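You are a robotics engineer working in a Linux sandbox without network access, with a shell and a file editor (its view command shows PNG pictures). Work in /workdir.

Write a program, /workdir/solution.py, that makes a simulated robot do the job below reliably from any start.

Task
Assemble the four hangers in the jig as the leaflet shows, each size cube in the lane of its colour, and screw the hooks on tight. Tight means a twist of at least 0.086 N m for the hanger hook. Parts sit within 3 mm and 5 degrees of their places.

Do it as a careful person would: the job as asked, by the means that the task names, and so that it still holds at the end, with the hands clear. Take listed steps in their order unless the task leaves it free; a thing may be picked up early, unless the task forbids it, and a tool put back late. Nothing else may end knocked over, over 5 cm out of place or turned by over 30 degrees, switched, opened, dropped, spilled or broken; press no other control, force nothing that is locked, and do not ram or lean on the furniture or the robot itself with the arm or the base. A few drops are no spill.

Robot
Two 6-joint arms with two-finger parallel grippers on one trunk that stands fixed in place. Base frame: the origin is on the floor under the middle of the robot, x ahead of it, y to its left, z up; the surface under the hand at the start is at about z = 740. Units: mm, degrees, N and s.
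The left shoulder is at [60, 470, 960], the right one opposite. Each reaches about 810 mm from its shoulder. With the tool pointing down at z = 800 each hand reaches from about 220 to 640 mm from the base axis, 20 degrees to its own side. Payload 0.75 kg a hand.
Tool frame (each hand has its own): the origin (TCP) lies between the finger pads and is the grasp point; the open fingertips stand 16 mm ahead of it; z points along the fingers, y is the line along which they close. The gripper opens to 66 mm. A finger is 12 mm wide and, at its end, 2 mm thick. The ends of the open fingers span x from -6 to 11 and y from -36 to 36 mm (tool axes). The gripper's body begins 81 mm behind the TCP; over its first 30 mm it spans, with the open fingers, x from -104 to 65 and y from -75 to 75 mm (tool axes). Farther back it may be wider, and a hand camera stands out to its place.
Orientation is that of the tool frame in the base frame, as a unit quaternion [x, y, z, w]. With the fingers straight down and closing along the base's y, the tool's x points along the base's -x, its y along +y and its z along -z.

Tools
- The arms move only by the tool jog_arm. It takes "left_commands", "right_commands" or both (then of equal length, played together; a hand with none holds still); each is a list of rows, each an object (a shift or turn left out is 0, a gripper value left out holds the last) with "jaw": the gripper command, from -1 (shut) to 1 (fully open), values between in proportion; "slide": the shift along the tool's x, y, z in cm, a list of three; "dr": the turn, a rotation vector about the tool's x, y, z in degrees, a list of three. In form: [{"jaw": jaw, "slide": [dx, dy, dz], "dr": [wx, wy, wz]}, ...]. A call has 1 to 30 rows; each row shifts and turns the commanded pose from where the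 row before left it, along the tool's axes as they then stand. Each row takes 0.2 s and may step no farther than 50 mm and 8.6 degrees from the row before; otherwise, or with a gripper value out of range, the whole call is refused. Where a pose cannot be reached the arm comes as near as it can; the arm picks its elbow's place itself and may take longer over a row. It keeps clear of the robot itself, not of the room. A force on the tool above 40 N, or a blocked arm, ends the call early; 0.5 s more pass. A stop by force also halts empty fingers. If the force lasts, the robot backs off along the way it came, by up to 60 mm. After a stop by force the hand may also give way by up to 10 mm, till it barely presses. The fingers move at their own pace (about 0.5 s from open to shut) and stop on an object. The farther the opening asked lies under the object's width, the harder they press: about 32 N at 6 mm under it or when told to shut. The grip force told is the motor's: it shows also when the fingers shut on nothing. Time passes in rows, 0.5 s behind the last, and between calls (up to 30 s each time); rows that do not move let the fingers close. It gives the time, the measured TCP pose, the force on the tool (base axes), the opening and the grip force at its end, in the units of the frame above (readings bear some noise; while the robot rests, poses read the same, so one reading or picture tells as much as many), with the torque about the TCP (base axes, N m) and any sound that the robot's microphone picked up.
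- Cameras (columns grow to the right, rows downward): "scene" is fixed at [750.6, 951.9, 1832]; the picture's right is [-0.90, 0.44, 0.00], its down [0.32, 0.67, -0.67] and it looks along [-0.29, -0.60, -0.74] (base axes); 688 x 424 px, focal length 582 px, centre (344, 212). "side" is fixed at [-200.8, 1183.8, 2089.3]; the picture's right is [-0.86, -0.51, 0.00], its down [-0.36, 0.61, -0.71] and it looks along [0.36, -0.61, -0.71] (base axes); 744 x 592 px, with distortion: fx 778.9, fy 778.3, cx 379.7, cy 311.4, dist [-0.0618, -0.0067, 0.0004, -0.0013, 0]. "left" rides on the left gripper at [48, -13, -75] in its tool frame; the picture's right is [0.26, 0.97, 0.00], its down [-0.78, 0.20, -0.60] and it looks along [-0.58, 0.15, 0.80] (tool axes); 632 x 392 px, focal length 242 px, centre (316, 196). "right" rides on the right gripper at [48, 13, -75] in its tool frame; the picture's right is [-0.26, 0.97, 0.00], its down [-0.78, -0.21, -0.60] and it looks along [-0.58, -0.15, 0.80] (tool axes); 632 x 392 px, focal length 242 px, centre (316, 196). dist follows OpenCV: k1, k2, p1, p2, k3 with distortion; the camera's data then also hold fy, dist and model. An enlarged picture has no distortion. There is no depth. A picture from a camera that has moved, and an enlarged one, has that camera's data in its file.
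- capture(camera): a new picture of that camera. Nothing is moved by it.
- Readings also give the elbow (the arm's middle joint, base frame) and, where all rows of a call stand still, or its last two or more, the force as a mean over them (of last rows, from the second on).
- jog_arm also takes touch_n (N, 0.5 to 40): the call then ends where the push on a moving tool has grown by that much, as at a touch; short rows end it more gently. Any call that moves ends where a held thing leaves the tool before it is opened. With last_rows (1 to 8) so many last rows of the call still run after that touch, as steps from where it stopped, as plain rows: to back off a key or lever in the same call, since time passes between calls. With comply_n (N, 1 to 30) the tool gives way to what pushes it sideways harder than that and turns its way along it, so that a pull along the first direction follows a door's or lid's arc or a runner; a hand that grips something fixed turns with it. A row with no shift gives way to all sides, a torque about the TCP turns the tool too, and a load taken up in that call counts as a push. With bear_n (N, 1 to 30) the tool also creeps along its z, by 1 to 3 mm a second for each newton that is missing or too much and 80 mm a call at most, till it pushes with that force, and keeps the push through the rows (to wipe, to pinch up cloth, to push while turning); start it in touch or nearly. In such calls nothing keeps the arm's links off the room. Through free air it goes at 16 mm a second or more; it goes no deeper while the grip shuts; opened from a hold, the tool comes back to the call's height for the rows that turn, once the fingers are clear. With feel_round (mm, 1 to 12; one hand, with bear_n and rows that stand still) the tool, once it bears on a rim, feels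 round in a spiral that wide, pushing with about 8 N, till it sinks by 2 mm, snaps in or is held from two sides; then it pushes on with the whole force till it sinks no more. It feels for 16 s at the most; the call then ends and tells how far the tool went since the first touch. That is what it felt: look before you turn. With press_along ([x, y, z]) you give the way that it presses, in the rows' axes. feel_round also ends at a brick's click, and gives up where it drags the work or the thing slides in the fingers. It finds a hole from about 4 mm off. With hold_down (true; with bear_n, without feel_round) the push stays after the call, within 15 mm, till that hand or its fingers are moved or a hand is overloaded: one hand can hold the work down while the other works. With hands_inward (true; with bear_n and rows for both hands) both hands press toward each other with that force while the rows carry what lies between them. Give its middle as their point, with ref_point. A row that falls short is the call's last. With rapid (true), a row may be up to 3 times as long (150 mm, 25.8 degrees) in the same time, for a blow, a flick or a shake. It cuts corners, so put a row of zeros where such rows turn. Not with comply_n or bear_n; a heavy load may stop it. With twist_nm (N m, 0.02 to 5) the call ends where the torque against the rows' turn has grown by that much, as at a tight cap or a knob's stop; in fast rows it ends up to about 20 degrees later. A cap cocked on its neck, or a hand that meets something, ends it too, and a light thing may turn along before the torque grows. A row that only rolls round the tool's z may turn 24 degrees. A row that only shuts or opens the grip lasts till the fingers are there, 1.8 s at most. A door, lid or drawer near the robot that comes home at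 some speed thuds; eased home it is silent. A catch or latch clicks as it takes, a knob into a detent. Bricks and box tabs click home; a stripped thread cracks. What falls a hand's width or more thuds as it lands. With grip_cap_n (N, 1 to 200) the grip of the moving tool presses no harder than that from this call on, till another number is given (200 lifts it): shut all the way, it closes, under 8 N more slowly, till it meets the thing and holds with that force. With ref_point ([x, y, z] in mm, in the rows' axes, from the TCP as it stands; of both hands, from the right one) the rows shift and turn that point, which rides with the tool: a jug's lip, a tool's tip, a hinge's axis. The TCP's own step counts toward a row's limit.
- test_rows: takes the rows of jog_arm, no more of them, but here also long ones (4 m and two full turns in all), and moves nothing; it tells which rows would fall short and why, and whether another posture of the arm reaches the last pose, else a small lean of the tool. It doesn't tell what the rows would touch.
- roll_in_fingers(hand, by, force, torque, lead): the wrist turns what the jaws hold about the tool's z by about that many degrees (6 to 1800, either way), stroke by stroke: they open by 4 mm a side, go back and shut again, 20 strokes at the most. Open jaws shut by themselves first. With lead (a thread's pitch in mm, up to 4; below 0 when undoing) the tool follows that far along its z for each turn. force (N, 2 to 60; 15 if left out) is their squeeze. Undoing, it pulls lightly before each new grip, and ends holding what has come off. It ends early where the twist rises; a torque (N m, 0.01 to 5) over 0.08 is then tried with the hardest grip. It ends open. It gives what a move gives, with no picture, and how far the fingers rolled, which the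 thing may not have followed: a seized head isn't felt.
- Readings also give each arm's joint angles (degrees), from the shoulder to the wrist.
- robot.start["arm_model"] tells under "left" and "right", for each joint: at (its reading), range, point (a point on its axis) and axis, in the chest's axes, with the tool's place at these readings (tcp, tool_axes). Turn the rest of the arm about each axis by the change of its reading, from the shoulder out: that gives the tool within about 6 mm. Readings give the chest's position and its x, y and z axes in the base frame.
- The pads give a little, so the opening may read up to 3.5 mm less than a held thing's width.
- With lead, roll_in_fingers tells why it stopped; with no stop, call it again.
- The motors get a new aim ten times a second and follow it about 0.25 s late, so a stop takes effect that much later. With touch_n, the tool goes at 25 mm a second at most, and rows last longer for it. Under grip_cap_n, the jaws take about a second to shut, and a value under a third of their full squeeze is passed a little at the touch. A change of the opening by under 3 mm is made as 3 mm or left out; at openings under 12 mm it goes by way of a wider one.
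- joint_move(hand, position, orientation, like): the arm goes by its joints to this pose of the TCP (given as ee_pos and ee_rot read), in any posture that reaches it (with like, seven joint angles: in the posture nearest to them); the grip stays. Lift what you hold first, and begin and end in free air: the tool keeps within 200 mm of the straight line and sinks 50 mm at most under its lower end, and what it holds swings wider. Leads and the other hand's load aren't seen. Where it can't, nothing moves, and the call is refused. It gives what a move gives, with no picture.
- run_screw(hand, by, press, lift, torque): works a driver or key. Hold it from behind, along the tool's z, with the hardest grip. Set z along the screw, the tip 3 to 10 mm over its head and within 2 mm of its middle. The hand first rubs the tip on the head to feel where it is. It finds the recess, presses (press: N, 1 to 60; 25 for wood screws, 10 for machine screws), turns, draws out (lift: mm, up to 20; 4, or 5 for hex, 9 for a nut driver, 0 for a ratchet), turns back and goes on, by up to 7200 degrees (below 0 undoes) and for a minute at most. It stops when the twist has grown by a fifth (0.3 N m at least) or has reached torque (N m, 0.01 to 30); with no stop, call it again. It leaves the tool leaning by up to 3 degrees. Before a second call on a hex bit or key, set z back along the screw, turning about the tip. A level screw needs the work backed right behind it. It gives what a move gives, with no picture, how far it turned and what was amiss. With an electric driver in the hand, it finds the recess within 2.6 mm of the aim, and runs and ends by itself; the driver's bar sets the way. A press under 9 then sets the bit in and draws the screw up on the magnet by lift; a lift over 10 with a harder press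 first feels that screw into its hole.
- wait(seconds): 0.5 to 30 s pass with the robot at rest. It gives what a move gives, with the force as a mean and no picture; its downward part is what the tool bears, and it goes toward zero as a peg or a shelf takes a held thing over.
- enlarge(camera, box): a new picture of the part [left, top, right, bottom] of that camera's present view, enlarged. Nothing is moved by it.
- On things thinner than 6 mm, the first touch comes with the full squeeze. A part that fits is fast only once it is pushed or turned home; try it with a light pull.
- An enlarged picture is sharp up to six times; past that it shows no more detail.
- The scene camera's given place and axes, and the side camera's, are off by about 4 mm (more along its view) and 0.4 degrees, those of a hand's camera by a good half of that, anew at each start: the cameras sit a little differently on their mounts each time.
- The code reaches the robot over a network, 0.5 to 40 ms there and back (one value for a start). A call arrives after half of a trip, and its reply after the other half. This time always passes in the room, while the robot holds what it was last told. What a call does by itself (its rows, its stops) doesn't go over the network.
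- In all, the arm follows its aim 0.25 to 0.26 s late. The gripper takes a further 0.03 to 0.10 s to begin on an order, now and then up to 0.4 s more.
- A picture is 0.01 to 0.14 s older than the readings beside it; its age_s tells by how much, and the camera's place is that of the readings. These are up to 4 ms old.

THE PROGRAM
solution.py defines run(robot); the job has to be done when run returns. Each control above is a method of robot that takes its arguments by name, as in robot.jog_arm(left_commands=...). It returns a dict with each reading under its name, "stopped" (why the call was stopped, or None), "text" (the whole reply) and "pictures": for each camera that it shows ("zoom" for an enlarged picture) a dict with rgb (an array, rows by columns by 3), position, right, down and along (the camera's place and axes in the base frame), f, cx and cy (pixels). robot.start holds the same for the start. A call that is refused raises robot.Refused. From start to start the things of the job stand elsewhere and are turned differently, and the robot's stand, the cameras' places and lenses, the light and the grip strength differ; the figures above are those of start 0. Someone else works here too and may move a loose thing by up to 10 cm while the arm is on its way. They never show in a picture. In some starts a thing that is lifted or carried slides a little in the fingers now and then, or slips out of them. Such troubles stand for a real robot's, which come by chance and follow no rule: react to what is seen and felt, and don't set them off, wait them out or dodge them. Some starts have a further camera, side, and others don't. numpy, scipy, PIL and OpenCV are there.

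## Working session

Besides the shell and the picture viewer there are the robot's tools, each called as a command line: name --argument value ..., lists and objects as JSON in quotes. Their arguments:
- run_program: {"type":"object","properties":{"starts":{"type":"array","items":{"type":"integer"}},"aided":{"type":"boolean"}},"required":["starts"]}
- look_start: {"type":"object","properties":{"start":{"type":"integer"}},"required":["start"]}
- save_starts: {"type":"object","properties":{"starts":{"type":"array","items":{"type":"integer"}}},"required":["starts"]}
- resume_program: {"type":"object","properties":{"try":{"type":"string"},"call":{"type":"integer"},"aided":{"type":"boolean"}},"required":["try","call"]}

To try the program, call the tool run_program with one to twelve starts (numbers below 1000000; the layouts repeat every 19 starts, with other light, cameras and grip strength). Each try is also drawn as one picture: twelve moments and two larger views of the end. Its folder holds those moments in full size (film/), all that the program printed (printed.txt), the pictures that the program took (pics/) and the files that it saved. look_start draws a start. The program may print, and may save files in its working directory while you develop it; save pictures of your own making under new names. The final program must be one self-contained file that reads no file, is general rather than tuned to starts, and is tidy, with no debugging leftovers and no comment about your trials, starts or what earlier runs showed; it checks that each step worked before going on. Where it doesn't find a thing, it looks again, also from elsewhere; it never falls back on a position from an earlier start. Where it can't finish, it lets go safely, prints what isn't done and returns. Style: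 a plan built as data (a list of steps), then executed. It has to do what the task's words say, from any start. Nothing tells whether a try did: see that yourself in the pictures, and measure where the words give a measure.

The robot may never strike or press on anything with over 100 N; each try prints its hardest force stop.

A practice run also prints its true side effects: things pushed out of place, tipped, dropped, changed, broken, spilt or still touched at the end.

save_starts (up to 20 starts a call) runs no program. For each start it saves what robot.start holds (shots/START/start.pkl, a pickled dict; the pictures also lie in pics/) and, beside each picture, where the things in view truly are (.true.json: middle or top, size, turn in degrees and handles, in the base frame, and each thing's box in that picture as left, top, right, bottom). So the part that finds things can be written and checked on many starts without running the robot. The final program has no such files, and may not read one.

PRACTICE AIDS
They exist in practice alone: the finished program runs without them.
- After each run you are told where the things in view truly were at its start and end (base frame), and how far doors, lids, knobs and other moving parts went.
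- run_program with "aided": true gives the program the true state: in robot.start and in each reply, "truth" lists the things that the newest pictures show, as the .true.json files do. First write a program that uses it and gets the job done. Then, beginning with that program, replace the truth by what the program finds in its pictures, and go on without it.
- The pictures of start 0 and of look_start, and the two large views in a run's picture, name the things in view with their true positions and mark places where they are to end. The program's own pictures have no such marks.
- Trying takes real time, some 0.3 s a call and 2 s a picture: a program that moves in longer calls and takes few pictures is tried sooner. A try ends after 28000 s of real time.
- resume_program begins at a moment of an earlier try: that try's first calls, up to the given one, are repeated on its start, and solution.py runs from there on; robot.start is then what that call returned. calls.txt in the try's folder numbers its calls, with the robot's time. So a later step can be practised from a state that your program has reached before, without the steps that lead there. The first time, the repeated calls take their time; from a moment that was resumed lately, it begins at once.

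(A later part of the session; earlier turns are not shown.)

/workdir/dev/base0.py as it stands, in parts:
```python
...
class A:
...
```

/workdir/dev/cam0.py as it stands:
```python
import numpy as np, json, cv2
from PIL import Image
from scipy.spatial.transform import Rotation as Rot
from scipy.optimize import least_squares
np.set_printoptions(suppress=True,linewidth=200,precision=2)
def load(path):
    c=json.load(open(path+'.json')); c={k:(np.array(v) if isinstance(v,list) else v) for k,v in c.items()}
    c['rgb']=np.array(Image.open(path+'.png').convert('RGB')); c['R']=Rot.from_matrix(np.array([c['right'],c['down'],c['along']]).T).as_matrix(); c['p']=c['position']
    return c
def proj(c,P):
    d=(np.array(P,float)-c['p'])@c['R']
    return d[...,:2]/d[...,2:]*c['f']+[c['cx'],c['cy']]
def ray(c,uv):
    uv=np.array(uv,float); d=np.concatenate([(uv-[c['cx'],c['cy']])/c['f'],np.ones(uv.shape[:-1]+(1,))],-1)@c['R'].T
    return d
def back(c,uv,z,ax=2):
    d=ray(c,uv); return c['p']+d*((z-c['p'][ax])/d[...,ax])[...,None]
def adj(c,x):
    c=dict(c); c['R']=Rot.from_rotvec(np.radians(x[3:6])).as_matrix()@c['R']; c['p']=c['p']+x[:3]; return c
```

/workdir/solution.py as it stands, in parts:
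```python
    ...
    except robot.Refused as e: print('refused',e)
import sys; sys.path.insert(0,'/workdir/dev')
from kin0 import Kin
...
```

View /tmp/a.png

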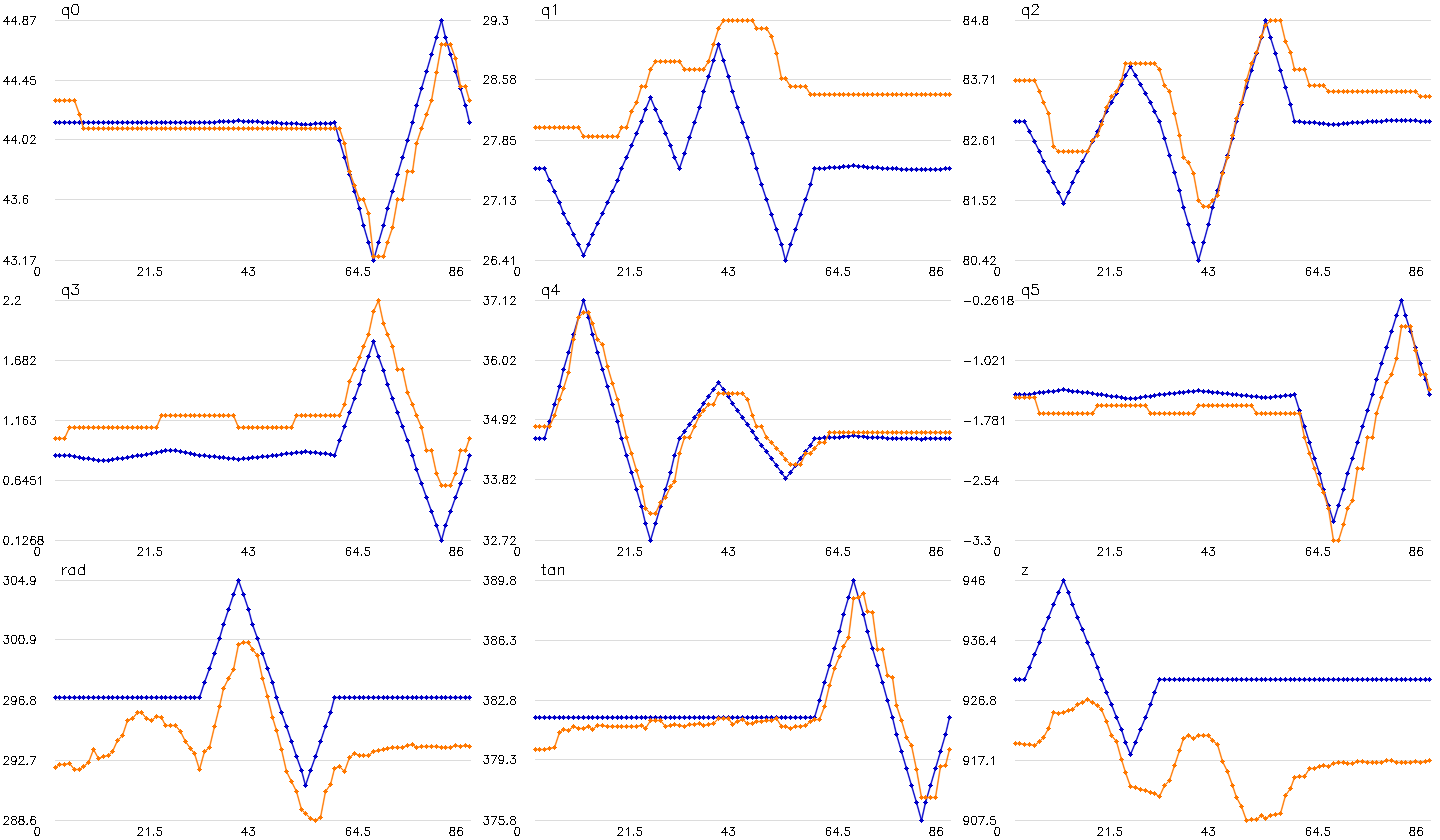

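View /tmp/b.png

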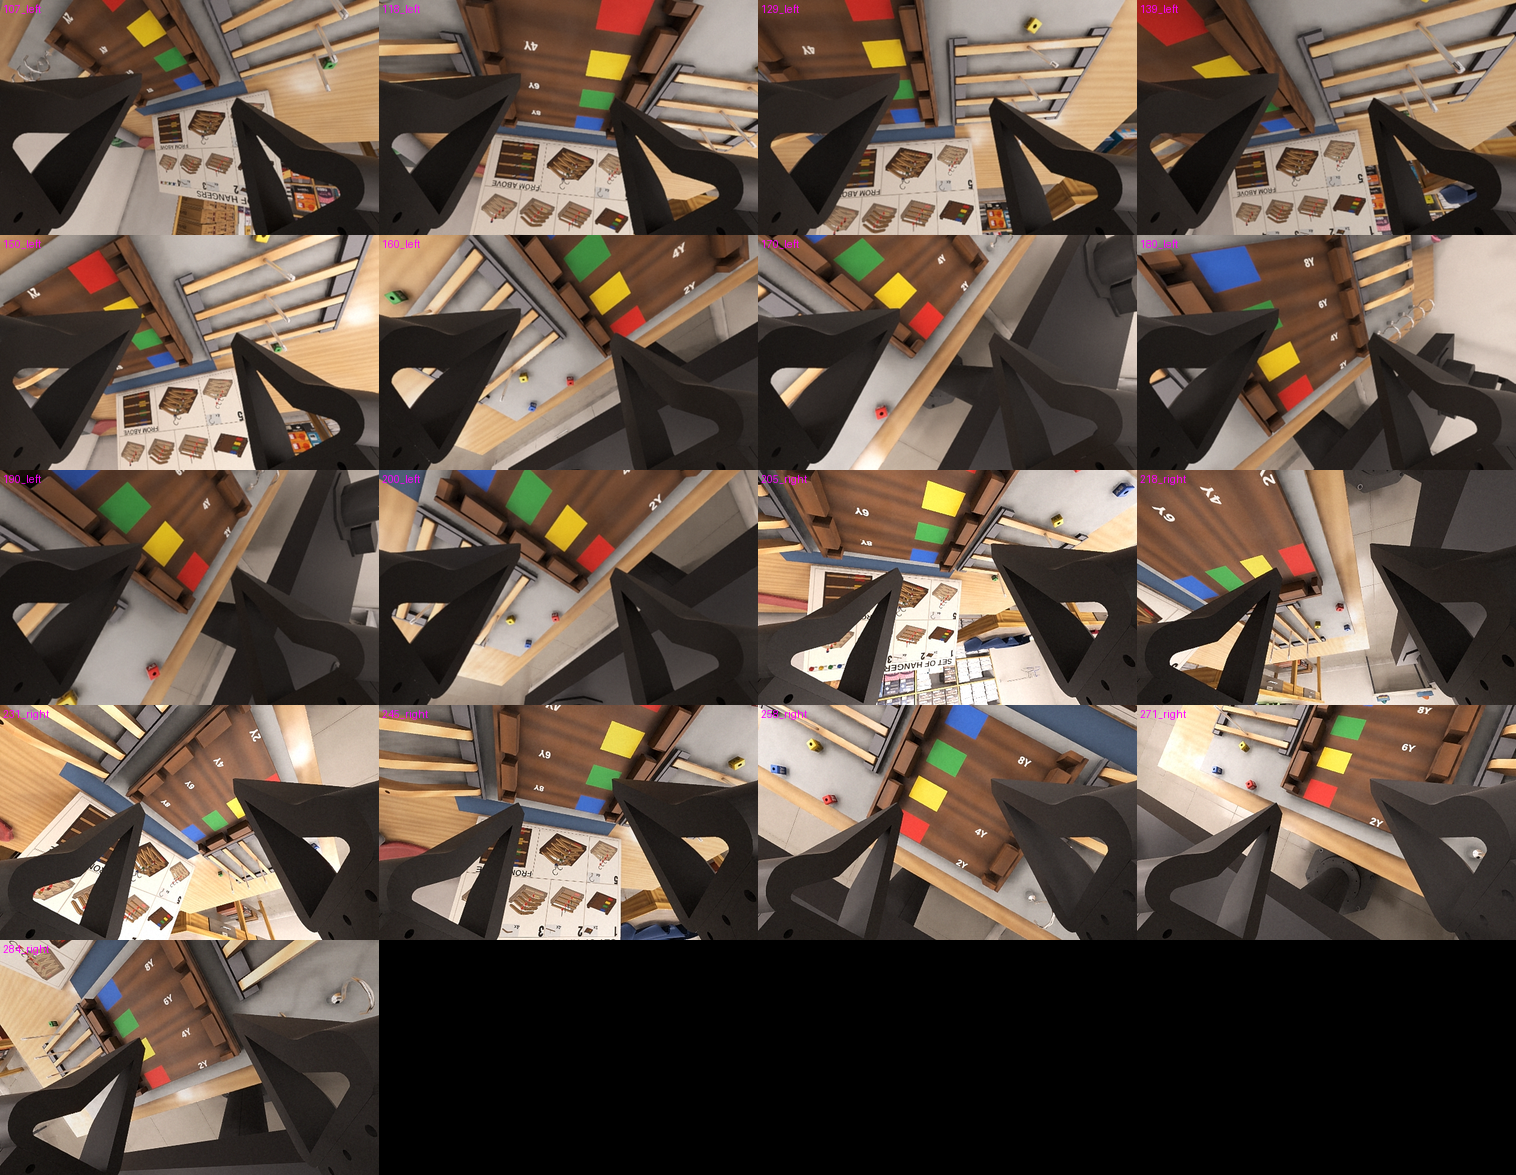

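```bash
cd /workdir; cat > dev/pnp0.py <<'E'
import sys; sys.path.insert(0,'/workdir/dev')
from cam0 import *
from kin0 import *
from scipy.ndimage import map_coordinates
def mk(c):
    c=dict(c); c['R']=Rot.from_matrix(np.array([c['right'],c['down'],c['along']]).T).as_matrix(); c['p']=np.array(c['position']); return c
def classes(rgb):
    x=rgb.astype(np.float32)+4; r,g,b=x[...,0],x[...,1],x[...,2]
    return [(r>2.6*g)&(r>2.6*b)&(r>70),(g>2.2*b)&(g>.68*r)&(r>.9*g)&(r>80),(g>1.35*r)&(g>1.3*b)&(g>40),(b>1.8*r)&(b>1.35*g)&(b>55)]
def patch(k,g=(30,90,21.6,72)):
    x=(k-1.5)*g[3]
    return np.array([[x-g[2],g[0],0],[x+g[2],g[0],0],[x+g[2],g[1],0],[x-g[2],g[1],0]])
def sample(im,P):
    P=P.astype(np.float32)-0.5
    return cv2.remap(im,P[...,0],P[...,1],cv2.INTER_LINEAR,borderMode=cv2.BORDER_CONSTANT,borderValue=np.nan if False else 0)
def edges(c,O,rng,M):
    out=[];im=c['rgb'].astype(np.float32);H,W=im.shape[:2]
    for k in range(4):
        Q=patch(k)+O
        if (((Q-c['p'])@c['R'][:,2])<20).any(): continue
        q=proj(c,Q);cen=q.mean(0)
        for e in range(4):
            a,b=q[e],q[(e+1)%4];n=int(min(40,np.linalg.norm(b-a)/3))
            if n<2: continue
            t=np.linspace(.1,.9,n);X=Q[e]+t[:,None]*(Q[(e+1)%4]-Q[e]);u=proj(c,X)
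            nn=np.array([b[1]-a[1],a[0]-b[0]]);nn/=np.linalg.norm(nn)
            if nn@(a-cen)<0: nn=-nn
            s=np.arange(-rng,rng+.1,.5);m=sample(M[k].astype(np.float32),u[:,None]+s[None,:,None]*nn)>.5
            for i in range(n):
                j=np.nonzero(m[i,:-1]&~m[i,1:])[0]
                if not len(j): continue
                j=j[np.argmin(abs(s[j]))];p=u[i]+s[j]*nn
                if not(5<p[0]<W-5 and 5<p[1]<H-5): continue
                s2=np.arange(-3.5,3.6,.5);pr=sample(im,(p+s2[:,None]*nn)[None])[0]
                ci,co=pr[:2].mean(0),pr[-2:].mean(0)
                if not(co[0]>1.25*co[1] and co[0]>1.5*co[2] and co[0]<2.2*co[1]): continue
                al=(pr-co)@(ci-co)/((ci-co)@(ci-co))
                out.append((k,e,t[i],*(p+(al.sum()*.5-3.75)*nn),*nn))
    return np.array(out)
def pts(E,g=(30,90,21.6,72)):
    PP=np.array([patch(k,g) for k in range(4)]);k=E[:,0].astype(int);e=E[:,1].astype(int)
    return PP[k,e]+E[:,2:3]*(PP[k,(e+1)%4]-PP[k,e])
def fit(c0,O):
    M=classes(c0['rgb']);x=np.zeros(6)
    for rng in (40,25,12,6,3,3):
        E=edges(adj(c0,x),O,rng,M)
        if len(E)<20: return None
        X=pts(E)+O
        f=lambda x: np.r_[((proj(adj(c0,x),X)-E[:,3:5])*E[:,5:7]).sum(1),x[:3]/10*rng/12,x[3:]/5*rng/12]
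        r=least_squares(f,x,loss='cauchy',f_scale=rng/10);x=r.x
    res=r.fun[:-6];ok=abs(res)<.7
    cov=np.linalg.inv(r.jac.T@r.jac)*.15**2
    return x,E[ok],res[ok].std(),np.sqrt(np.diag(cov))
E
cat > /tmp/an.py <<'E'
import sys; sys.path.insert(0,'/workdir/dev')
from pnp0 import *
L=[e for e in pickle.load(open('runs/004_start17/log.pkl','rb')) if 'pic' in e]
O=np.array([465,-20,762.]);D=[]
for e in L:
    c=mk(e['pic']);r=fit(c,O)
    if r is None: print('none');continue
    x,E,sd,sg=r;s=e['side']
    ct=adj(c,x);p=np.array(e['r'][s+'_ee_pos']);Rt=Rot.from_quat(e['r'][s+'_ee_rot']).as_matrix()
    dp=ct['p']+ct['R']@c['R'].T@(p-c['p'])-p
    print(s[0],np.array(e['r'][s+'_joint angles'])[[0,1,3,4,5,6]].round().astype(int),'dTCP',dp.round(1),'rot',x[3:].round(1),'tool',(Rt.T@x[3:]).round(1),len(E),'%.2f %.2f'%(sd,sg[3:].max()))
    D.append((e,c,x,E))
pickle.dump(D,open('/tmp/D.pkl','wb'))
E
python3 /tmp/an.py
```

```text
l [ 36   8 101  10  45 -13] dTCP [-7.4 -2.6  1.7] rot [ 3.9 -0.7 -0.7] tool [-2.7  2.3  2. ] 138 0.19 0.13
l [50 48 42 -7 82 31] dTCP [-7.   2.3 -6.2] rot [ 2.7 -3.1 -0.5] tool [-3.5 -2.1  1.1] 144 0.25 0.18
l [ 39  -5 126  49  31 -49] dTCP [-7.4  9.  -4. ] rot [ 0.  -0.1 -2.2] tool [1.3 0.6 1.7] 145 0.22 0.10
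l [58 46 46 -6 80 51] dTCP [-4.4  7.4 -4.2] rot [ 0.9 -1.9 -1. ] tool [-0.9 -1.7  1.3] 174 0.21 0.18
l [ 34   4 119  34  40 -90] dTCP [  0.8  36.4 -16.5] rot [-5.4  1.3 -3.7] tool [ 1.7 -6.1  2.1] 110 0.27 0.14
l [ 36   5 114   9  32 -40] dTCP [  0.5  28.1 -13.3] rot [-2.9  0.9 -2.4] tool [ 2.6 -2.8  0.8] 111 0.26 0.11
l [46 24 78 -4 75 30] dTCP [-5.4 -9.9  7.9] rot [ 6.5 -0.8 -0.7] tool [-6.3  1.   1.3] 144 0.25 0.23
l [ 40   6 114  41  47 -56] dTCP [-8.5  4.5 -4. ] rot [ 1.2 -0.5 -1.7] tool [0.1 1.4 1.6] 169 0.19 0.08
l [52 28 67 -2 73 19] dTCP [-8.5 -2.3 -8.9] rot [ 3.5 -2.9 -0.4] tool [-4.3 -0.5  1.3] 149 0.18 0.22
l [ 46  17 105 -17  43  28] dTCP [-3.6  4.   8.8] rot [ 4.9  0.3 -0.4] tool [-3.8  2.4  1.9] 112 0.21 0.09
l [62 24 90 -4 54  7] dTCP [-3.1  3.1 -8.1] rot [ 2.2 -2.1 -1.1] tool [-2.6  0.7  1.8] 125 0.19 0.16
l [ 35  15  92   5  63 -39] dTCP [-7.4 -0.   3.2] rot [ 3.7 -0.8 -0.4] tool [-1.7  3.2  0.9] 99 0.14 0.13
l [41 15 94 -1 62  6] dTCP [-4.4 -0.2  7.1] rot [ 4.4 -0.3 -1. ] tool [-3.5  2.2  1.5] 145 0.22 0.12
l [57 33 74 -2 70 26] dTCP [-4.1  1.1 -4.8] rot [ 3.4 -1.7 -0.9] tool [-3.8  0.3  1.1] 178 0.27 0.16
l [ 36  34  70  30  52 166] dTCP [  4.6 -11.7  -2.2] rot [ 6.1  1.7 -2.3] tool [ 2.9 -5.9  1.6] 161 0.25 0.44
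l [ 37  37  57   8  78 164] dTCP [ 7.6 -9.4  2.4] rot [ 6.   2.1 -1.8] tool [ 1.7 -6.2  1.5] 144 0.29 0.38
l [ 39  29  98  63  30 140] dTCP [ -3.2 -11.5  -1.2] rot [ 6.   0.3 -2.6] tool [ 3.7 -4.7  2.6] 186 0.25 0.13
l [ 46  36  61  18  61 168] dTCP [11.1  5.8  0.7] rot [ 1.   3.  -1.6] tool [-2.1 -2.8  0.1] 139 0.11 0.43
l [ 37   6 118  62  33 115] dTCP [-10.6 -11.2  -1. ] rot [ 3.9 -1.5 -1.9] tool [ 1.5 -3.2  2.9] 162 0.22 0.18
l [ 41  20  90   9  44 167] dTCP [ -3.6 -25.4   7. ] rot [10.8 -0.6 -1.3] tool [ 6.2 -7.9  4.2] 175 0.25 0.46
l [ 33  18 104  33  33 157] dTCP [-2.6 -5.2  4.8] rot [ 4.6  0.3 -2.1] tool [ 2.5 -3.4  2.7] 156 0.25 0.12
l [ 37  30  83  45  36 160] dTCP [ -0.2 -27.3  -3.9] rot [10.5  0.6 -2.2] tool [ 7.4 -7.   3.4] 145 0.26 0.81
l [ 38  47  41  25  75 165] dTCP [ 7.9  1.9 -5.7] rot [ 2.2  2.2 -1.7] tool [-0.7 -3.5  0.3] 141 0.23 0.35
l [ 27  34  78  32  54 147] dTCP [ 0.4 -6.   6.2] rot [ 5.5  0.5 -2.1] tool [ 2.7 -4.9  1.9] 163 0.21 0.11
l [ 30  22 102  61  44 113] dTCP [ -5.3 -11.5   5.2] rot [ 5.4 -0.3 -2.3] tool [ 1.7 -5.2  2.1] 206 0.23 0.11
l [ 36  15  99  16  38 160] dTCP [ -3.6 -14.5   8.7] rot [ 7.4 -0.2 -1.4] tool [ 4.  -5.5  3.4] 178 0.21 0.16
l [ 40  40  58  23  66 136] dTCP [-0.3  5.4  0.5] rot [ 1.1 -0.  -1.6] tool [-0.4 -1.2  1.4] 140 0.19 0.56
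l [ 47  47  40   6  89 162] dTCP [-4.7 10.9 -0.3] rot [-0.5 -1.7 -1.5] tool [1.2 1.1 1.7] 162 0.26 0.41
r [ 59  28  75 -10  54  31] dTCP [-7.6  9.8 -5.6] rot [-2.9 -4.8  0.7] tool [ 4.2 -2.4 -2.9] 146 0.21 0.15
r [45 39 66  0 59 -7] dTCP [-3.   5.   2.5] rot [-4.7 -2.7  1.1] tool [ 4.6  2.  -2.4] 208 0.22 0.06
r [ 39  39  61   9  69 -30] dTCP [-0.9  2.7  2.3] rot [-5.  -2.1  1. ] tool [ 3.6  3.8 -1.8] 182 0.17 0.06
r [ 42  29  89  35  50 -76] dTCP [-8.1 -1.5 -5.1] rot [-4.2 -1.9  2. ] tool [ 0.1  4.4 -2.3] 190 0.23 0.07
r [ 57  24  88  12  58 -36] dTCP [-6.6  1.9 -5.5] rot [-3.4 -3.6  1.2] tool [ 3.4  3.3 -1.9] 169 0.19 0.10
r [65 46 52 -3 78 27] dTCP [-4.3  4.7 -7.1] rot [-2.2 -4.8  0.3] tool [ 4.7 -2.4 -0.7] 180 0.26 0.13
r [ 56  34  75 -12  58  47] dTCP [-4.1  8.1 -3.3] rot [-3.  -4.5  1. ] tool [ 3.5 -3.6 -2.2] 154 0.20 0.11
r [ 56  21  82   1  78 -27] dTCP [-5.4  4.5  1.9] rot [-4.2 -4.   0.4] tool [ 4.6  3.7 -0.3] 107 0.18 0.16
r [ 38  24  75   6  76 -28] dTCP [-4.9  3.3  8.4] rot [-5.5 -2.9  0.4] tool [ 4.9  3.7 -0.8] 81 0.18 0.18
r [ 69  10 102 -38  51  57] dTCP [-7.9 14.1 -0.8] rot [-2.  -4.6  1.2] tool [ 2.8 -3.1 -2.9] 116 0.19 0.14
r [ 46  14  95  15  60 -56] dTCP [-5.6  0.1  1.1] rot [-4.4 -2.7  1.2] tool [ 1.8  4.6 -1.8] 125 0.21 0.13
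r [ 52  12 111 -17  26  48] dTCP [-9.5  9.7  1.8] rot [-3.2 -3.   1.8] tool [ 2.4 -1.3 -3.9] 145 0.20 0.09
r [46 37 53  2 81 16] dTCP [-5.9 12.7  3.7] rot [-5.9 -4.  -0.3] tool [ 7.1 -0.4 -0.7] 144 0.21 0.17
r [ 39   9 108  22  33 -34] dTCP [-7.4  2.4  1.7] rot [-3.9 -1.7  2.2] tool [ 1.8  2.5 -3.7] 139 0.24 0.09
r [  50    9  108  -28   22 -106] dTCP [-7.1  9.3  7.2] rot [-3.7 -2.8  1.9] tool [-1.4  1.3 -4.6] 145 0.19 0.16
r [  50   46   44   -4   77 -133] dTCP [ 1.5 15.5  6.4] rot [-8.  -3.2  0.2] tool [-7.9  2.6 -2.1] 197 0.25 0.22
r [  51   29   76   -4   46 -167] dTCP [ 0.3 23.   6.9] rot [-8.5 -2.5  1.4] tool [-6.5 -3.8 -5. ] 178 0.24 0.40
r [  60   42   70  -22   31 -119] dTCP [-5.2  2.9  1. ] rot [-0.3 -2.9  2.3] tool [ 0.8  1.8 -3.2] 141 0.19 0.14
r [ 67   5 117 -46  45 -75] dTCP [-6.7  9.9  6.2] rot [-2.3 -3.9  1.9] tool [-0.   3.6 -3.3] 137 0.18 0.11
r [ 64  34  76 -50  51 -84] dTCP [-8.2 17.   5.4] rot [-4.1 -4.6  1.7] tool [-1.   4.2 -4.6] 180 0.25 0.37
r [  64    9  114  -48   22 -106] dTCP [-10.4  12.3   2.5] rot [-3.1 -3.6  2.2] tool [-1.7  1.  -4.8] 156 0.21 0.15
r [  50   51   45   -1   72 -120] dTCP [0.8 9.3 2.9] rot [-7.3 -3.3  0.4] tool [-6.5  4.2 -2.1] 214 0.27 0.16
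r [ 48  23  84 -20  58 -76] dTCP [ 0.6  4.4 11. ] rot [-4.3 -2.8  1.5] tool [-0.2  4.4 -3.1] 136 0.20 0.14
r [ 55  10 119 -57  17 -59] dTCP [-7.8  6.7  4.9] rot [-2.8 -2.4  2.7] tool [-0.2  0.9 -4.5] 165 0.20 0.08
r [  48    9  106  -16   43 -101] dTCP [-2.5  2.4  8.3] rot [-3.6 -2.9  1.6] tool [-1.5  3.2 -3.4] 120 0.16 0.11
r [ 63  27  95 -47  35 -66] dTCP [-6.2 10.5  5.4] rot [-3.6 -3.1  2.3] tool [-0.6  2.4 -4.6] 217 0.26 0.11
r [ 70   9 118 -65  42 -69] dTCP [-8.3 12.6  7.4] rot [-2.2 -3.5  2.5] tool [ 0.3  2.8 -3.9] 155 0.19 0.13
r [ 62  51  48 -42  60 -64] dTCP [ 4.6 15.   6.5] rot [-4.3 -0.7  1. ] tool [-1.5  1.9 -3.8] 76 0.19 0.39
```

```bash
cd /workdir; cat > /tmp/an2.py <<'E'
import sys; sys.path.insert(0,'/workdir/dev')
from pnp0 import *
from scipy.sparse import lil_matrix
D=pickle.load(open('/tmp/D.pkl','rb'));O=np.array([465,-20,762.])
n=len(D)
def f(v,sel):
    g=(60-v[0],60+v[0],v[1],72);out=[]
    for i,(e,c,x,E) in enumerate(D):
        cc=adj(c,v[8+6*i:14+6*i]);s=e['side']=='right'
        cc['f']=cc['f']+v[2+s]*sel;cc['cx']=cc['cx']+v[4]*sel;cc['cy']=cc['cy']+v[5]*sel
        out.append(((proj(cc,pts(E,g)+O)-E[:,3:5])*E[:,5:7]).sum(1)+v[6+s])
    return np.concatenate(out)
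v=np.r_[30,21.6,np.zeros(6),np.concatenate([d[2] for d in D])]
for sel in(0,1):
  for it in range(5):
    r0=f(v,sel);J=np.zeros((len(r0),len(v)))
    idx=np.concatenate([[i]*len(d[3]) for i,d in enumerate(D)])
    for j in range(8):
        d=v.copy();d[j]+=1e-4;J[:,j]=(f(d,sel)-r0)/1e-4
    for j in range(6):
        d=v.copy();d[8+j::6]+=1e-4;J[np.arange(len(r0)),8+6*idx+j]=(f(d,sel)-r0)/1e-4
    w=1/(1+(r0/.25)**2);H=J.T@(J*w[:,None])+1e-6*np.eye(len(v));v-=np.linalg.solve(H,J.T@(w*r0))
  print(v[:8].round(3),r0.std(),np.median(abs(r0)),np.sqrt(np.diag(np.linalg.inv(H)))[:8]*.15)
  if sel==0: pickle.dump(v,open('/tmp/v.pkl','wb'))
v=pickle.load(open('/tmp/v.pkl','rb'));r0=f(v,0)
E=np.concatenate([d[3] for d in D])
print([[round(float(np.median(r0[(E[:,0]==k)&(E[:,1]==e)])),2) for e in range(4)] for k in range(4)])
E
python3 /tmp/an2.py
```

```text
[30.64 21.6   0.    0.    0.    0.    0.21  0.11] 0.1592798967913891 0.08892038744721903 [  0.01   0.01 150.   150.   150.   150.     0.01   0.01]
[30.67 21.6  -0.33  0.47  0.56  0.64  0.21  0.11] 0.1584809178642978 0.08857841643270628 [0.01 0.01 0.27 0.24 0.13 0.2  0.01 0.01]
[[0.03, -0.06, 0.03, -0.02], [-0.08, -0.02, -0.15, -0.08], [0.05, 0.05, 0.09, 0.05], [-0.0, nan, 0.01, 0.01]]
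numpy/_core/fromnumeric.py:3860: RuntimeWarning: Mean of empty slice.
  return _methods._mean(a, axis=axis, dtype=dtype,
numpy/_core/_methods.py:144: RuntimeWarning: invalid value encountered in scalar divide
  ret = ret.dtype.type(ret / rcount)
```

```bash
cd /workdir; cat > /tmp/an3.py <<'E'
import sys; sys.path.insert(0,'/workdir/dev')
from pnp0 import *
D=pickle.load(open('/tmp/D.pkl','rb'));O=np.array([465,-20,762.]);v=pickle.load(open('/tmp/v.pkl','rb'))
st=pickle.load(open('shots/17/start.pkl','rb'))
K={s:Kin(st['arm_model'][s],np.array([0,0,960.])) for s in('left','right')}
g=(60-v[0],60+v[0],v[1],72)
def grav(k,q):
    p,R,J,P=k.fk(q,True);A=J[3:].T
    com=[None,(P[1]+P[2])/2,(P[2]+P[3])/2,(P[3]+P[4])/2,(P[4]+P[5])/2,P[5]+R@[-8,0,0]];m=[0,.8,.32,.41,.12,.75]
    return np.array([sum(A[j]@np.cross(com[i]-P[j],[0,0,-9.81e-3*m[i]]) for i in range(max(j,1),6)) for j in range(6)])
S={'left':[],'right':[]}
for i,(e,c,x,E) in enumerate(D):
    s=e['side'];k=K[s];x=v[8+6*i:14+6*i];ct=adj(c,x);X=pts(E,g)+O
    f=lambda d:((proj(adj(ct,d),X)-E[:,3:5])*E[:,5:7]).sum(1)
    J=np.array([(f(np.eye(6)[j]*1e-4)-f(np.zeros(6)))/1e-4 for j in range(6)]).T
    cov=np.linalg.inv(J.T@J)*.4**2+np.diag([.2,.2,.2,.03,.03,.03])**2
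    qm=np.radians(np.array(e['r'][s+'_joint angles'])[k.idx])
    qc=k.ik(e['cp'],e['cR'],qm)
    S[s].append(dict(q=qm,qc=qc,c=c,ct=ct,W=np.linalg.cholesky(np.linalg.inv(cov)).T,g=grav(k,qm),cov=cov))
pickle.dump(S,open('/tmp/S.pkl','wb'))
def model(k,d,v,use):
    q=d['q'];dq=np.radians(v[:6]+v[6:12]*d['g']*use[0]+v[12:18]*np.tanh(d['g']/.03)*use[1]+use[3]*v[36:42]*np.sin(q)+use[3]*v[42:48]*np.cos(q))
    p0,R0=k.fk(q);p1,R1=k.fk(q+dq)
    c=d['c'];cp=R0.T@(c['p']-p0)+v[18:21];cR=Rot.from_rotvec(np.radians(v[21:24])).as_matrix()@R0.T@c['R']
    gz=R0.T@[0,0,-1.]
    if use[2]:
        F=Rot.from_rotvec(np.radians([v[30]*gz[1],v[31]*gz[0]+v[32]*gz[2],v[33]*gz[1]])).as_matrix()
        cp=F@(cp-[0,0,-100])+[0,0,-100]+np.array([v[34]*gz[0],v[35]*gz[1],0]);cR=F@cR
    p=p1+R1@cp;R=R1@cR
    B=Rot.from_rotvec(np.radians(v[27:30])).as_matrix()
    return B@(p-O)+O+v[24:27],B@R
for s in S:
  for use in[(0,0,0,0),(1,0,0,0),(0,1,0,0),(1,1,0,0),(1,0,1,0),(1,1,1,0),(1,1,1,1)]:
    def res(v):
        out=[]
        for d in S[s]:
            p,R=model(K[s],d,v,use);out.append(np.r_[p-d['ct']['p'],Rot.from_matrix(R@d['ct']['R'].T).as_rotvec(degrees=True)])
        return np.array(out)
    sig=np.r_[[3]*6,[2]*6,[1]*6,[2.5]*3,[.3]*3,[3]*3,[.1]*3,[2]*6,[1]*12]
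    f=lambda v:np.r_[np.concatenate([d['W']@r for d,r in zip(S[s],res(v))]),v/sig]
    r=least_squares(f,np.zeros(48));x=r.x
    print(s,use,'chi %.2f'%np.sqrt((r.fun[:-48]**2).mean()),'off',x[:6],'comp',x[6:12],'bl',x[12:18],'\n    mount',x[18:24],'base',x[24:30],'flex',x[30:36])
E
python3 /tmp/an3.py
```

```text
left (0, 0, 0, 0) chi 7.14 off [ 0.29 -1.92  0.6  -1.2   1.34 -0.41] comp [ 0. -0. -0.  0.  0. -0.] bl [-0. -0.  0. -0.  0. -0.] 
    mount [ 5.45 -0.99  0.11 -0.1  -0.78  0.03] base [  0.22   2.8  -15.12  -0.31   0.88  -0.03] flex [0. 0. 0. 0. 0. 0.]
left (1, 0, 0, 0) chi 7.02 off [ 0.2  -2.11  2.46 -1.14  1.64 -0.51] comp [-0.    0.03 -0.58 -0.31  0.08 -3.  ] bl [ 0.  0. -0.  0.  0.  0.] 
    mount [ 5.57 -0.69 -2.4  -0.06 -0.75  0.02] base [ -0.16   2.58 -18.92  -0.19   0.85  -0.02] flex [0. 0. 0. 0. 0. 0.]
left (0, 1, 0, 0) chi 7.12 off [ 0.25 -1.75  0.57 -1.12  1.48 -0.48] comp [-0.  0. -0. -0. -0. -0.] bl [ 0.   -0.19  0.06  0.02 -0.12 -0.13] 
    mount [ 5.61 -0.99 -0.13 -0.1  -0.81  0.03] base [  0.56   2.49 -15.4   -0.28   0.82  -0.03] flex [0. 0. 0. 0. 0. 0.]
left (1, 1, 0, 0) chi 7.00 off [ 0.19 -1.83  2.26 -1.12  1.67 -0.55] comp [-0.    0.04 -0.59 -0.67  0.33  1.58] bl [ 0.   -0.2   0.25  0.09 -0.09 -0.18] 
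    mount [ 5.63 -0.61 -2.4  -0.06 -0.77  0.02] base [  0.06   2.4  -18.11  -0.21   0.78  -0.02] flex [0. 0. 0. 0. 0. 0.]
left (1, 0, 1, 0) chi 6.81 off [ 0.14 -1.17  2.11 -1.01  1.72  0.03] comp [ 0.   -0.01 -0.57  0.32  0.24 -0.33] bl [-0.  0.  0. -0. -0. -0.] 
    mount [ 6.43 -0.78 -3.35 -0.16 -0.47  0.7 ] base [  0.71   2.4  -15.48  -0.09   0.83  -0.03] flex [-0.62 -1.18 -0.43 -0.1   6.63 -8.56]
left (1, 1, 1, 0) chi 6.77 off [ 0.15 -1.11  1.98 -1.    1.78  0.05] comp [-0.   -0.   -0.6   0.01  0.26 -0.09] bl [ 0.   -0.13  0.22  0.02 -0.05 -2.18] 
    mount [ 6.34 -0.88 -3.42 -0.18 -0.39  0.73] base [  0.79   2.58 -15.96  -0.05   0.85  -0.03] flex [-0.95 -1.19 -0.48 -3.75  7.5  -8.96]
left (1, 1, 1, 1) chi 6.20 off [ 1.23 -2.07 -1.01  0.37  2.25 -0.15] comp [-0.    0.08  0.3  -1.26  0.63 -0.05] bl [ 0.   -0.23 -0.11  0.03 -0.01 -1.12] 
    mount [ 5.7   0.77 -3.81  0.02 -1.01  0.4 ] base [  2.43   0.2  -12.48  -0.2    0.29  -0.03] flex [-0.02 -1.69  0.03 -1.22  3.94 -8.13]
right (0, 0, 0, 0) chi 2.95 off [ 1.14 -0.57  0.44 -3.87 -0.29  1.28] comp [-0.  0. -0. -0.  0. -0.] bl [0. 0. 0. 0. 0. 0.] 
    mount [ 1.57  2.06 -0.98 -0.08  0.05 -0.03] base [-1.52 -0.36 -4.83 -0.54 -0.29 -0.01] flex [0. 0. 0. 0. 0. 0.]
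right (1, 0, 0, 0) chi 2.68 off [ 1.12 -1.14  2.49 -3.91 -0.17  1.21] comp [ 0.    0.05 -0.56 -0.23  0.21 -2.05] bl [ 0. -0.  0. -0. -0.  0.] 
    mount [ 1.68  2.12 -2.12 -0.02  0.06 -0.03] base [-2.06 -0.32 -8.14 -0.64 -0.09 -0.02] flex [0. 0. 0. 0. 0. 0.]
right (0, 1, 0, 0) chi 2.94 off [ 1.14 -0.51  0.41 -3.88 -0.28  1.27] comp [ 0. -0. -0. -0. -0. -0.] bl [-0.   -0.06  0.05 -0.02 -0.03 -0.15] 
    mount [ 1.54  2.16 -1.1  -0.05  0.07 -0.04] base [-1.53 -0.38 -4.89 -0.55 -0.27 -0.01] flex [0. 0. 0. 0. 0. 0.]
right (1, 1, 0, 0) chi 2.68 off [ 1.12 -1.02  2.23 -3.91 -0.17  1.21] comp [-0.    0.05 -0.56 -0.37  0.26 -0.78] bl [ 0.   -0.11  0.25  0.04 -0.03 -0.05] 
    mount [ 1.64  2.1  -2.05 -0.03  0.07 -0.03] base [-2.13 -0.37 -8.03 -0.64 -0.09 -0.02] flex [0. 0. 0. 0. 0. 0.]
right (1, 0, 1, 0) chi 2.65 off [ 1.11 -0.77  2.43 -3.89 -0.3   1.18] comp [-0.    0.03 -0.53  0.28  0.51 -0.01] bl [-0.  0. -0. -0.  0. -0.] 
    mount [ 1.76  2.36 -2.99  0.02  0.1  -0.01] base [-1.98 -0.31 -7.23 -0.66 -0.07 -0.01] flex [ 0.46 -0.54 -0.09  0.2  -0.58 -1.28]
right (1, 1, 1, 0) chi 2.64 off [ 1.09 -0.66  2.19 -3.89 -0.3   1.17] comp [ 0.    0.03 -0.53  0.16  0.62 -0.04] bl [ 0.   -0.07  0.24  0.05 -0.04  0.32] 
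    mount [ 1.75  2.3  -2.96  0.    0.09 -0.01] base [-2.14 -0.32 -7.07 -0.67 -0.07 -0.02] flex [ 0.58 -0.58 -0.09  0.72 -0.68 -1.  ]
right (1, 1, 1, 1) chi 1.14 off [ 1.57 -1.13 -0.26 -3.63  0.57  1.  ] comp [ 0.    0.13  0.01 -0.17  0.17  0.02] bl [-0.   -0.13 -0.03  0.04  0.01 -0.3 ] 
    mount [ 1.94  2.22 -0.71 -0.01  0.14 -0.01] base [-1.86  0.02 -2.01 -0.43 -0.33 -0.01] flex [ 0.32 -0.06 -0.23 -0.48 -1.24 -0.65]
```

```bash
cd /workdir; cat > /tmp/an4.py <<'E'
import sys; sys.path.insert(0,'/workdir/dev')
from pnp0 import *
S=pickle.load(open('/tmp/S.pkl','rb'));O=np.array([465,-20,762.])
st=pickle.load(open('shots/17/start.pkl','rb'))
K={s:Kin(st['arm_model'][s],np.array([0,0,960.])) for s in('left','right')}
for s in S:
  k=K[s]
  for d in S[s]:
    q=d['q'];p0,R0=k.fk(q);c=d['c'];ct=d['ct']
    R=ct['R']@c['R'].T@R0;p=ct['p']+ct['R']@c['R'].T@(p0-c['p'])
    dq=np.degrees(k.ik(p,R,q)-q)
    print(s[0],np.degrees(q).round().astype(int),'dq',dq.round(1),'dp',(p-p0).round(1),'r',Rot.from_matrix(R@R0.T).as_rotvec(degrees=True).round(1),'sd',np.sqrt(np.diag(d['cov'])[3:]).max().round(2))
E
python3 /tmp/an4.py
```

```text
l [ 36   8 101  10  45 -13] dq [ 0.1 -0.7  0.8 -1.5  1.  -0.5] dp [-4.5  6.3 -1.2] r [ 1.9 -0.1 -1.2] sd 0.21
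l [50 48 42 -7 82 31] dq [ 0.8 -0.1  0.4 -2.3  1.   0. ] dp [-2.8  3.1 -0.5] r [ 2.4 -1.  -0.7] sd 0.38
l [ 39  -5 126  49  31 -49] dq [ -3.7  -1.2   3.1   6.6   3.4 -10.5] dp [-5.6 16.5 -4.5] r [-1.4  0.4 -2.7] sd 0.18
l [58 46 46 -6 80 51] dq [ 0.6 -0.2  0.4 -1.6  0.9 -0.3] dp [-2.9  3.3 -0.5] r [ 1.9 -0.8 -0.8] sd 0.29
l [ 34   4 119  34  40 -90] dq [-10.7   1.4   6.2  16.5   3.8 -27. ] dp [  2.6  40.7 -20.6] r [-6.9  1.4 -4. ] sd 0.24
l [ 36   5 114   9  32 -40] dq [ -7.8  -0.8   6.3  20.8  -3.1 -25.9] dp [  1.8  32.6 -18.4] r [-4.5  1.  -2.6] sd 0.19
l [46 24 78 -4 75 30] dq [ 0.9  0.4 -1.5 -2.2  3.1  0.1] dp [-2.8  2.8  4.5] r [ 3.  -0.2 -0.9] sd 0.31
l [ 40   6 114  41  47 -56] dq [-1.4 -1.1  2.2  1.3  1.4 -4.3] dp [-6.5 11.9 -2.7] r [-0.2  0.2 -2.3] sd 0.16
l [52 28 67 -2 73 19] dq [ 1.  -0.3  0.7 -2.3  0.8  0.4] dp [-4.1  3.5 -1.2] r [ 2.2 -1.1 -0.7] sd 0.42
l [ 46  17 105 -17  43  28] dq [ 0.3 -0.4 -0.8 -1.4  4.1 -0.6] dp [-2.5  7.7  5.5] r [ 3.4  0.6 -0.6] sd 0.17
l [62 24 90 -4 54  7] dq [ 0.6 -0.2  0.7 -1.7  0.7  0. ] dp [-3.   5.1 -2.3] r [ 1.8 -0.9 -1.2] sd 0.34
l [ 35  15  92   5  63 -39] dq [ 0.2 -0.7  0.6 -1.8  1.1 -0.1] dp [-3.8  7.   0.7] r [ 2.  -0.1 -1. ] sd 0.28
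l [41 15 94 -1 62  6] dq [ 0.1 -0.7  0.6 -1.5  1.4 -0.6] dp [-3.1  7.9  1.9] r [ 2.  -0.  -1.2] sd 0.2
l [57 33 74 -2 70 26] dq [ 0.7 -0.1  0.4 -1.8  1.1  0. ] dp [-3.1  4.5 -0.8] r [ 2.1 -0.7 -1.1] sd 0.27
l [ 36  34  70  30  52 166] dq [ 0.6  2.  -4.6 -3.5  4.6  1.8] dp [ 0.6 -2.  -0. ] r [ 3.   0.4 -1.9] sd 0.52
l [ 37  37  57   8  78 164] dq [ 0.7  2.4 -5.2 -2.4  5.   0.2] dp [1.6 0.6 3.4] r [ 3.2  0.3 -1.2] sd 0.44
l [ 39  29  98  63  30 140] dq [ 0.6  0.5 -1.7 -5.6  1.7  3.5] dp [-3.9 -3.3 -1. ] r [ 2.  -0.1 -2.6] sd 0.17
l [ 46  36  61  18  61 168] dq [ 0.2  3.  -6.3 -2.   5.9  0.7] dp [ 2.6 -1.5  0.3] r [ 2.9  0.7 -1.5] sd 0.83
l [ 37   6 118  62  33 115] dq [ 1.  -0.5 -0.2 -3.3  0.7  1.6] dp [-7.8 -1.6  0.1] r [ 1.5 -0.6 -2.2] sd 0.23
l [ 41  20  90   9  44 167] dq [ 1.3  0.9 -2.7 -4.2  3.9  2. ] dp [-2.2 -1.8  2. ] r [ 3.7 -0.3 -1.3] sd 0.39
l [ 33  18 104  33  33 157] dq [ 0.2 -0.1 -0.8 -2.9  2.1  0.7] dp [-3.   1.9  0.3] r [ 2.   0.1 -2.1] sd 0.2
l [ 37  30  83  45  36 160] dq [ 1.2  1.5 -4.3 -7.7  3.6  5.6] dp [-2.  -7.  -0.7] r [ 3.8 -0.1 -2.2] sd 0.46
l [ 38  47  41  25  75 165] dq [ 0.   3.  -6.3 -1.5  5.   0.6] dp [ 2.   2.  -0.7] r [ 2.1  0.3 -1.5] sd 0.63
l [ 27  34  78  32  54 147] dq [ 0.3  0.9 -2.6 -3.   3.2  1. ] dp [-0.   1.5  0.8] r [ 2.4  0.3 -2. ] sd 0.19
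l [ 30  22 102  61  44 113] dq [ 0.7 -0.1 -1.2 -3.9  1.5  2.1] dp [-4.8 -1.7  1.3] r [ 1.8 -0.2 -2.4] sd 0.18
l [ 36  15  99  16  38 160] dq [ 1.   0.4 -1.9 -4.1  3.2  2.1] dp [-2.7 -0.5  2. ] r [ 3.2  0.  -1.5] sd 0.25
l [ 40  40  58  23  66 136] dq [ 0.2  0.9 -2.2 -1.6  2.7 -0.1] dp [-0.7  2.   0.1] r [ 1.9 -0.1 -1.5] sd 0.82
l [ 47  47  40   6  89 162] dq [ 0.4  0.1 -0.5 -1.7  1.4 -0.6] dp [-1.3  3.4  1.3] r [ 1.8 -0.6 -1.1] sd 0.68
r [ 59  28  75 -10  54  31] dq [ 2.3  0.4 -0.2 -5.3  0.4  2.7] dp [-6.2  5.5  0.2] r [-2.1 -3.5  1. ] sd 0.27
r [45 39 66  0 59 -7] dq [ 1.7 -0.1  0.3 -4.7  0.1  1.9] dp [-2.9  1.  -0.3] r [-3.  -2.7  1.1] sd 0.12
r [ 39  39  61   9  69 -30] dq [ 1.3 -0.1  0.1 -4.2  0.4  1.2] dp [-1.2 -2.  -1.1] r [-3.3 -2.2  0.9] sd 0.13
r [ 42  29  89  35  50 -76] dq [ 1.3 -0.5  1.2 -4.1 -0.6  1.1] dp [-7.9 -4.2 -7. ] r [-3.  -1.9  2.1] sd 0.1
r [ 57  24  88  12  58 -36] dq [ 2.1 -0.5  1.2 -4.6 -0.8  2.3] dp [-6.  -2.4 -4.3] r [-2.4 -3.2  1.4] sd 0.17
r [65 46 52 -3 78 27] dq [ 2.1  0.4  0.1 -4.5 -0.3  2.2] dp [-4.6  3.2 -2.7] r [-1.7 -3.9  0.5] sd 0.23
r [ 56  34  75 -12  58  47] dq [ 2.1  0.4  0.1 -5.  -0.1  2.6] dp [-3.4  4.8 -0.5] r [-2.2 -3.6  1.2] sd 0.2
r [ 56  21  82   1  78 -27] dq [ 1.9 -0.6  0.9 -4.3  0.   2. ] dp [-2.6 -3.1  0.6] r [-2.5 -3.4  0.9] sd 0.29
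r [ 38  24  75   6  76 -28] dq [ 1.7 -0.8  0.4 -4.7  0.6  1.8] dp [-2.6 -4.   3.3] r [-3.7 -2.6  0.6] sd 0.3
r [ 69  10 102 -38  51  57] dq [ 2.7  0.5  0.1 -5.1  1.   3. ] dp [-7.5  7.6  3.6] r [-1.1 -3.7  1.6] sd 0.26
r [ 46  14  95  15  60 -56] dq [ 1.5 -0.9  1.1 -4.3 -0.1  1.6] dp [-4.2 -5.9 -1.6] r [-2.9 -2.5  1.4] sd 0.23
r [ 52  12 111 -17  26  48] dq [ 2.3 -0.2  0.4 -6.3  0.6  4.1] dp [-8.   5.1  0.9] r [-2.1 -2.5  2.2] sd 0.16
r [46 37 53  2 81 16] dq [ 2.2  0.2 -0.4 -5.   0.6  2.3] dp [-3.3  2.7  1.1] r [-3.3 -3.3 -0.1] sd 0.29
r [ 39   9 108  22  33 -34] dq [ 1.2 -0.7  1.  -3.9 -0.1  0.9] dp [-7.  -2.1 -2.4] r [-2.6 -1.7  2.2] sd 0.15
r [  50    9  108  -28   22 -106] dq [ 1.1 -0.8  1.2 -5.3 -0.4  2.3] dp [-5.5  0.9  2.7] r [-1.6 -2.6  2. ] sd 0.24
r [  50   46   44   -4   77 -133] dq [ 1.5  1.3 -2.7 -4.7  2.   1.2] dp [1.6 1.2 2.6] r [-3.2 -3.1  0.1] sd 0.28
r [  51   29   76   -4   46 -167] dq [ 1.7  1.1 -2.4 -5.2  2.4  1.7] dp [-0.8  5.4  3.1] r [-3.3 -2.8  1.2] sd 0.38
r [  60   42   70  -22   31 -119] dq [ 1.3  0.3 -0.1 -4.4 -0.   1.4] dp [-5.   5.5  0.5] r [-1.5 -2.9  1.9] sd 0.31
r [ 67   5 117 -46  45 -75] dq [ 2.1 -0.6  1.  -4.8  0.6  2.5] dp [-4.6  3.   5.5] r [-0.9 -3.4  2.3] sd 0.2
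r [ 64  34  76 -50  51 -84] dq [ 1.7  0.   0.3 -4.7  0.5  1.7] dp [-5.6  7.3  7.1] r [-1.2 -3.7  1.8] sd 0.4
r [  64    9  114  -48   22 -106] dq [ 1.8 -0.3  0.8 -6.   0.5  3.4] dp [-8.3  4.2  2.3] r [-1.1 -2.9  2.4] sd 0.25
r [  50   51   45   -1   72 -120] dq [ 1.5  1.1 -2.  -4.8  1.6  1.4] dp [1.1 0.5 0.5] r [-3.3 -3.1  0.4] sd 0.21
r [ 48  23  84 -20  58 -76] dq [ 1.2 -0.8  1.  -4.3 -0.1  1.3] dp [-0.1 -2.1  5.1] r [-2.3 -2.9  1.3] sd 0.23
r [ 55  10 119 -57  17 -59] dq [ 1.1 -0.7  1.1 -5.2 -0.1  2.1] dp [-6.6  2.   1.9] r [-1.4 -2.2  2.9] sd 0.15
r [  48    9  106  -16   43 -101] dq [ 1.  -1.   1.3 -4.2 -0.4  1.2] dp [-1.1 -3.5  3. ] r [-2.  -2.7  1.8] sd 0.21
r [ 63  27  95 -47  35 -66] dq [ 1.5 -0.2  0.5 -4.4  0.5  1.5] dp [-5.5  5.1  4. ] r [-1.4 -2.8  2.4] sd 0.15
r [ 70   9 118 -65  42 -69] dq [ 1.8 -0.5  0.8 -4.2  0.6  1.6] dp [-6.5  5.8  6.7] r [-0.6 -3.   2.8] sd 0.22
r [ 62  51  48 -42  60 -64] dq [ 1.2  0.9 -1.7 -3.2  1.1 -0.1] dp [-2.4  6.5  7. ] r [-1.5 -2.9  1. ] sd 0.63
```

```bash
cd /workdir; cat > /tmp/an5.py <<'E'
import sys; sys.path.insert(0,'/workdir/dev')
from pnp0 import *
P='runs/003_start17/pics/'
C={i:load(P+'%03d_zoom'%i) for i in range(8,28)}
O=np.array([465,-20,762.])
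def holes(c,X):
    u=proj(c,X);H,W=c['rgb'].shape[:2]
    if not(35<u[0]<W-35 and 35<u[1]<H-35): return
    x0,y0=int(u[0])-35,int(u[1])-35
    g=c['rgb'][y0:y0+70,x0:x0+70].astype(float).max(2);ok=None
    m=(g<np.percentile(g,80)*.68).astype(np.uint8)
    n,l,s,cen=cv2.connectedComponentsWithStats(m)
    for i in range(1,n):
        if 150<s[i,4]<450 and s[i,0]>0 and s[i,1]>0 and s[i,0]+s[i,2]<70 and s[i,1]+s[i,3]<70: return cen[i]+[x0,y0]+.5,s[i,2:5]
out={}
for name,ids in(('scene',range(8,18)),('side',range(18,28))):
    x=np.zeros(6);g=np.array([29.4,90.6,21.6,72,762])
    for rng in(40,12,5,4):
        obs=[];hs=[]
        for i in ids:
            E=edges(adj(C[i],x),O,rng,classes(C[i]['rgb']))
            if len(E): obs.append((i,E))
            for X in [(435,-323,810),(490,-323,810),(545,-323,810),(322,214,768),(323,339,768),(404,282,768)]:
                h=holes(adj(C[i],x),np.array(X))
                if h: hs.append((i,X,h[0],h[1]))
        out[name]=(obs,hs)
        def f(x): return np.r_[np.concatenate([((proj(adj(C[i],x),pts(E,g)+O)-E[:,3:5])*E[:,5:7]).sum(1)*.3 for i,E in obs]),x[:3]/4,x[3:]/.4]
        x=least_squares(f,x,loss='cauchy').x
    print(name,x,len(obs),[(h[0],h[1],h[3].tolist()) for h in hs])
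def f(v):
    r=[]
    for j,n in enumerate(out):
        x=v[6*j:6*j+6];obs,hs=out[n]
        r+=[((proj(adj(C[i],x),pts(E,v[12:16])+O+[0,0,v[16]])-E[:,3:5])*E[:,5:7]).sum(1) for i,E in obs]+[x[:3]/4,x[3:]/.4]
        r+=[(proj(adj(C[i],x),X)-u)*(2 if X[2]==810 else 1) for i,X,u,_ in hs]
    return np.concatenate(r)
r=least_squares(f,np.r_[np.zeros(12),29.4,90.6,21.6,72,0],loss='soft_l1');print(r.x,np.median(abs(r.fun)),r.fun[-12:],np.sqrt(np.diag(np.linalg.inv(r.jac.T@r.jac)))[12:])
C={i:adj(C[i],r.x[:6] if i<18 else r.x[6:12]) for i in C}
pickle.dump(C,open('/tmp/C17.pkl','wb'))
E
python3 /tmp/an5.py
```

```text
scene [22.56 -1.74  9.24 -0.45  0.71 -0.04] 2 [(12, (322, 214, 768), [19, 13, 199]), (12, (323, 339, 768), [20, 13, 202]), (12, (404, 282, 768), [21, 14, 235]), (14, (435, -323, 810), [21, 15, 237]), (14, (490, -323, 810), [22, 17, 273]), (15, (435, -323, 810), [22, 15, 243]), (16, (435, -323, 810), [22, 15, 249]), (17, (322, 214, 768), [19, 13, 198])]
side [-30.67   4.74  18.87  -0.11  -0.95   0.03] 5 [(22, (323, 339, 768), [18, 18, 243]), (22, (404, 282, 768), [18, 17, 231]), (23, (322, 214, 768), [18, 18, 261]), (23, (404, 282, 768), [17, 17, 236]), (24, (490, -323, 810), [21, 21, 348]), (27, (322, 214, 768), [19, 17, 257]), (27, (323, 339, 768), [19, 17, 246])]
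[ 1.78 -1.67  6.13 -0.45  0.11 -0.04 -2.07  1.62  3.32  0.23  0.17  0.23 29.96 90.03 21.05 70.03  4.19] 0.11011916880683625 [-0.46 -0.36 -0.19 -0.06 -0.28 -0.09  0.05 -0.73 -0.03  0.09 -0.12  0.09] [0.1  0.1  0.02 0.05 0.15]
```

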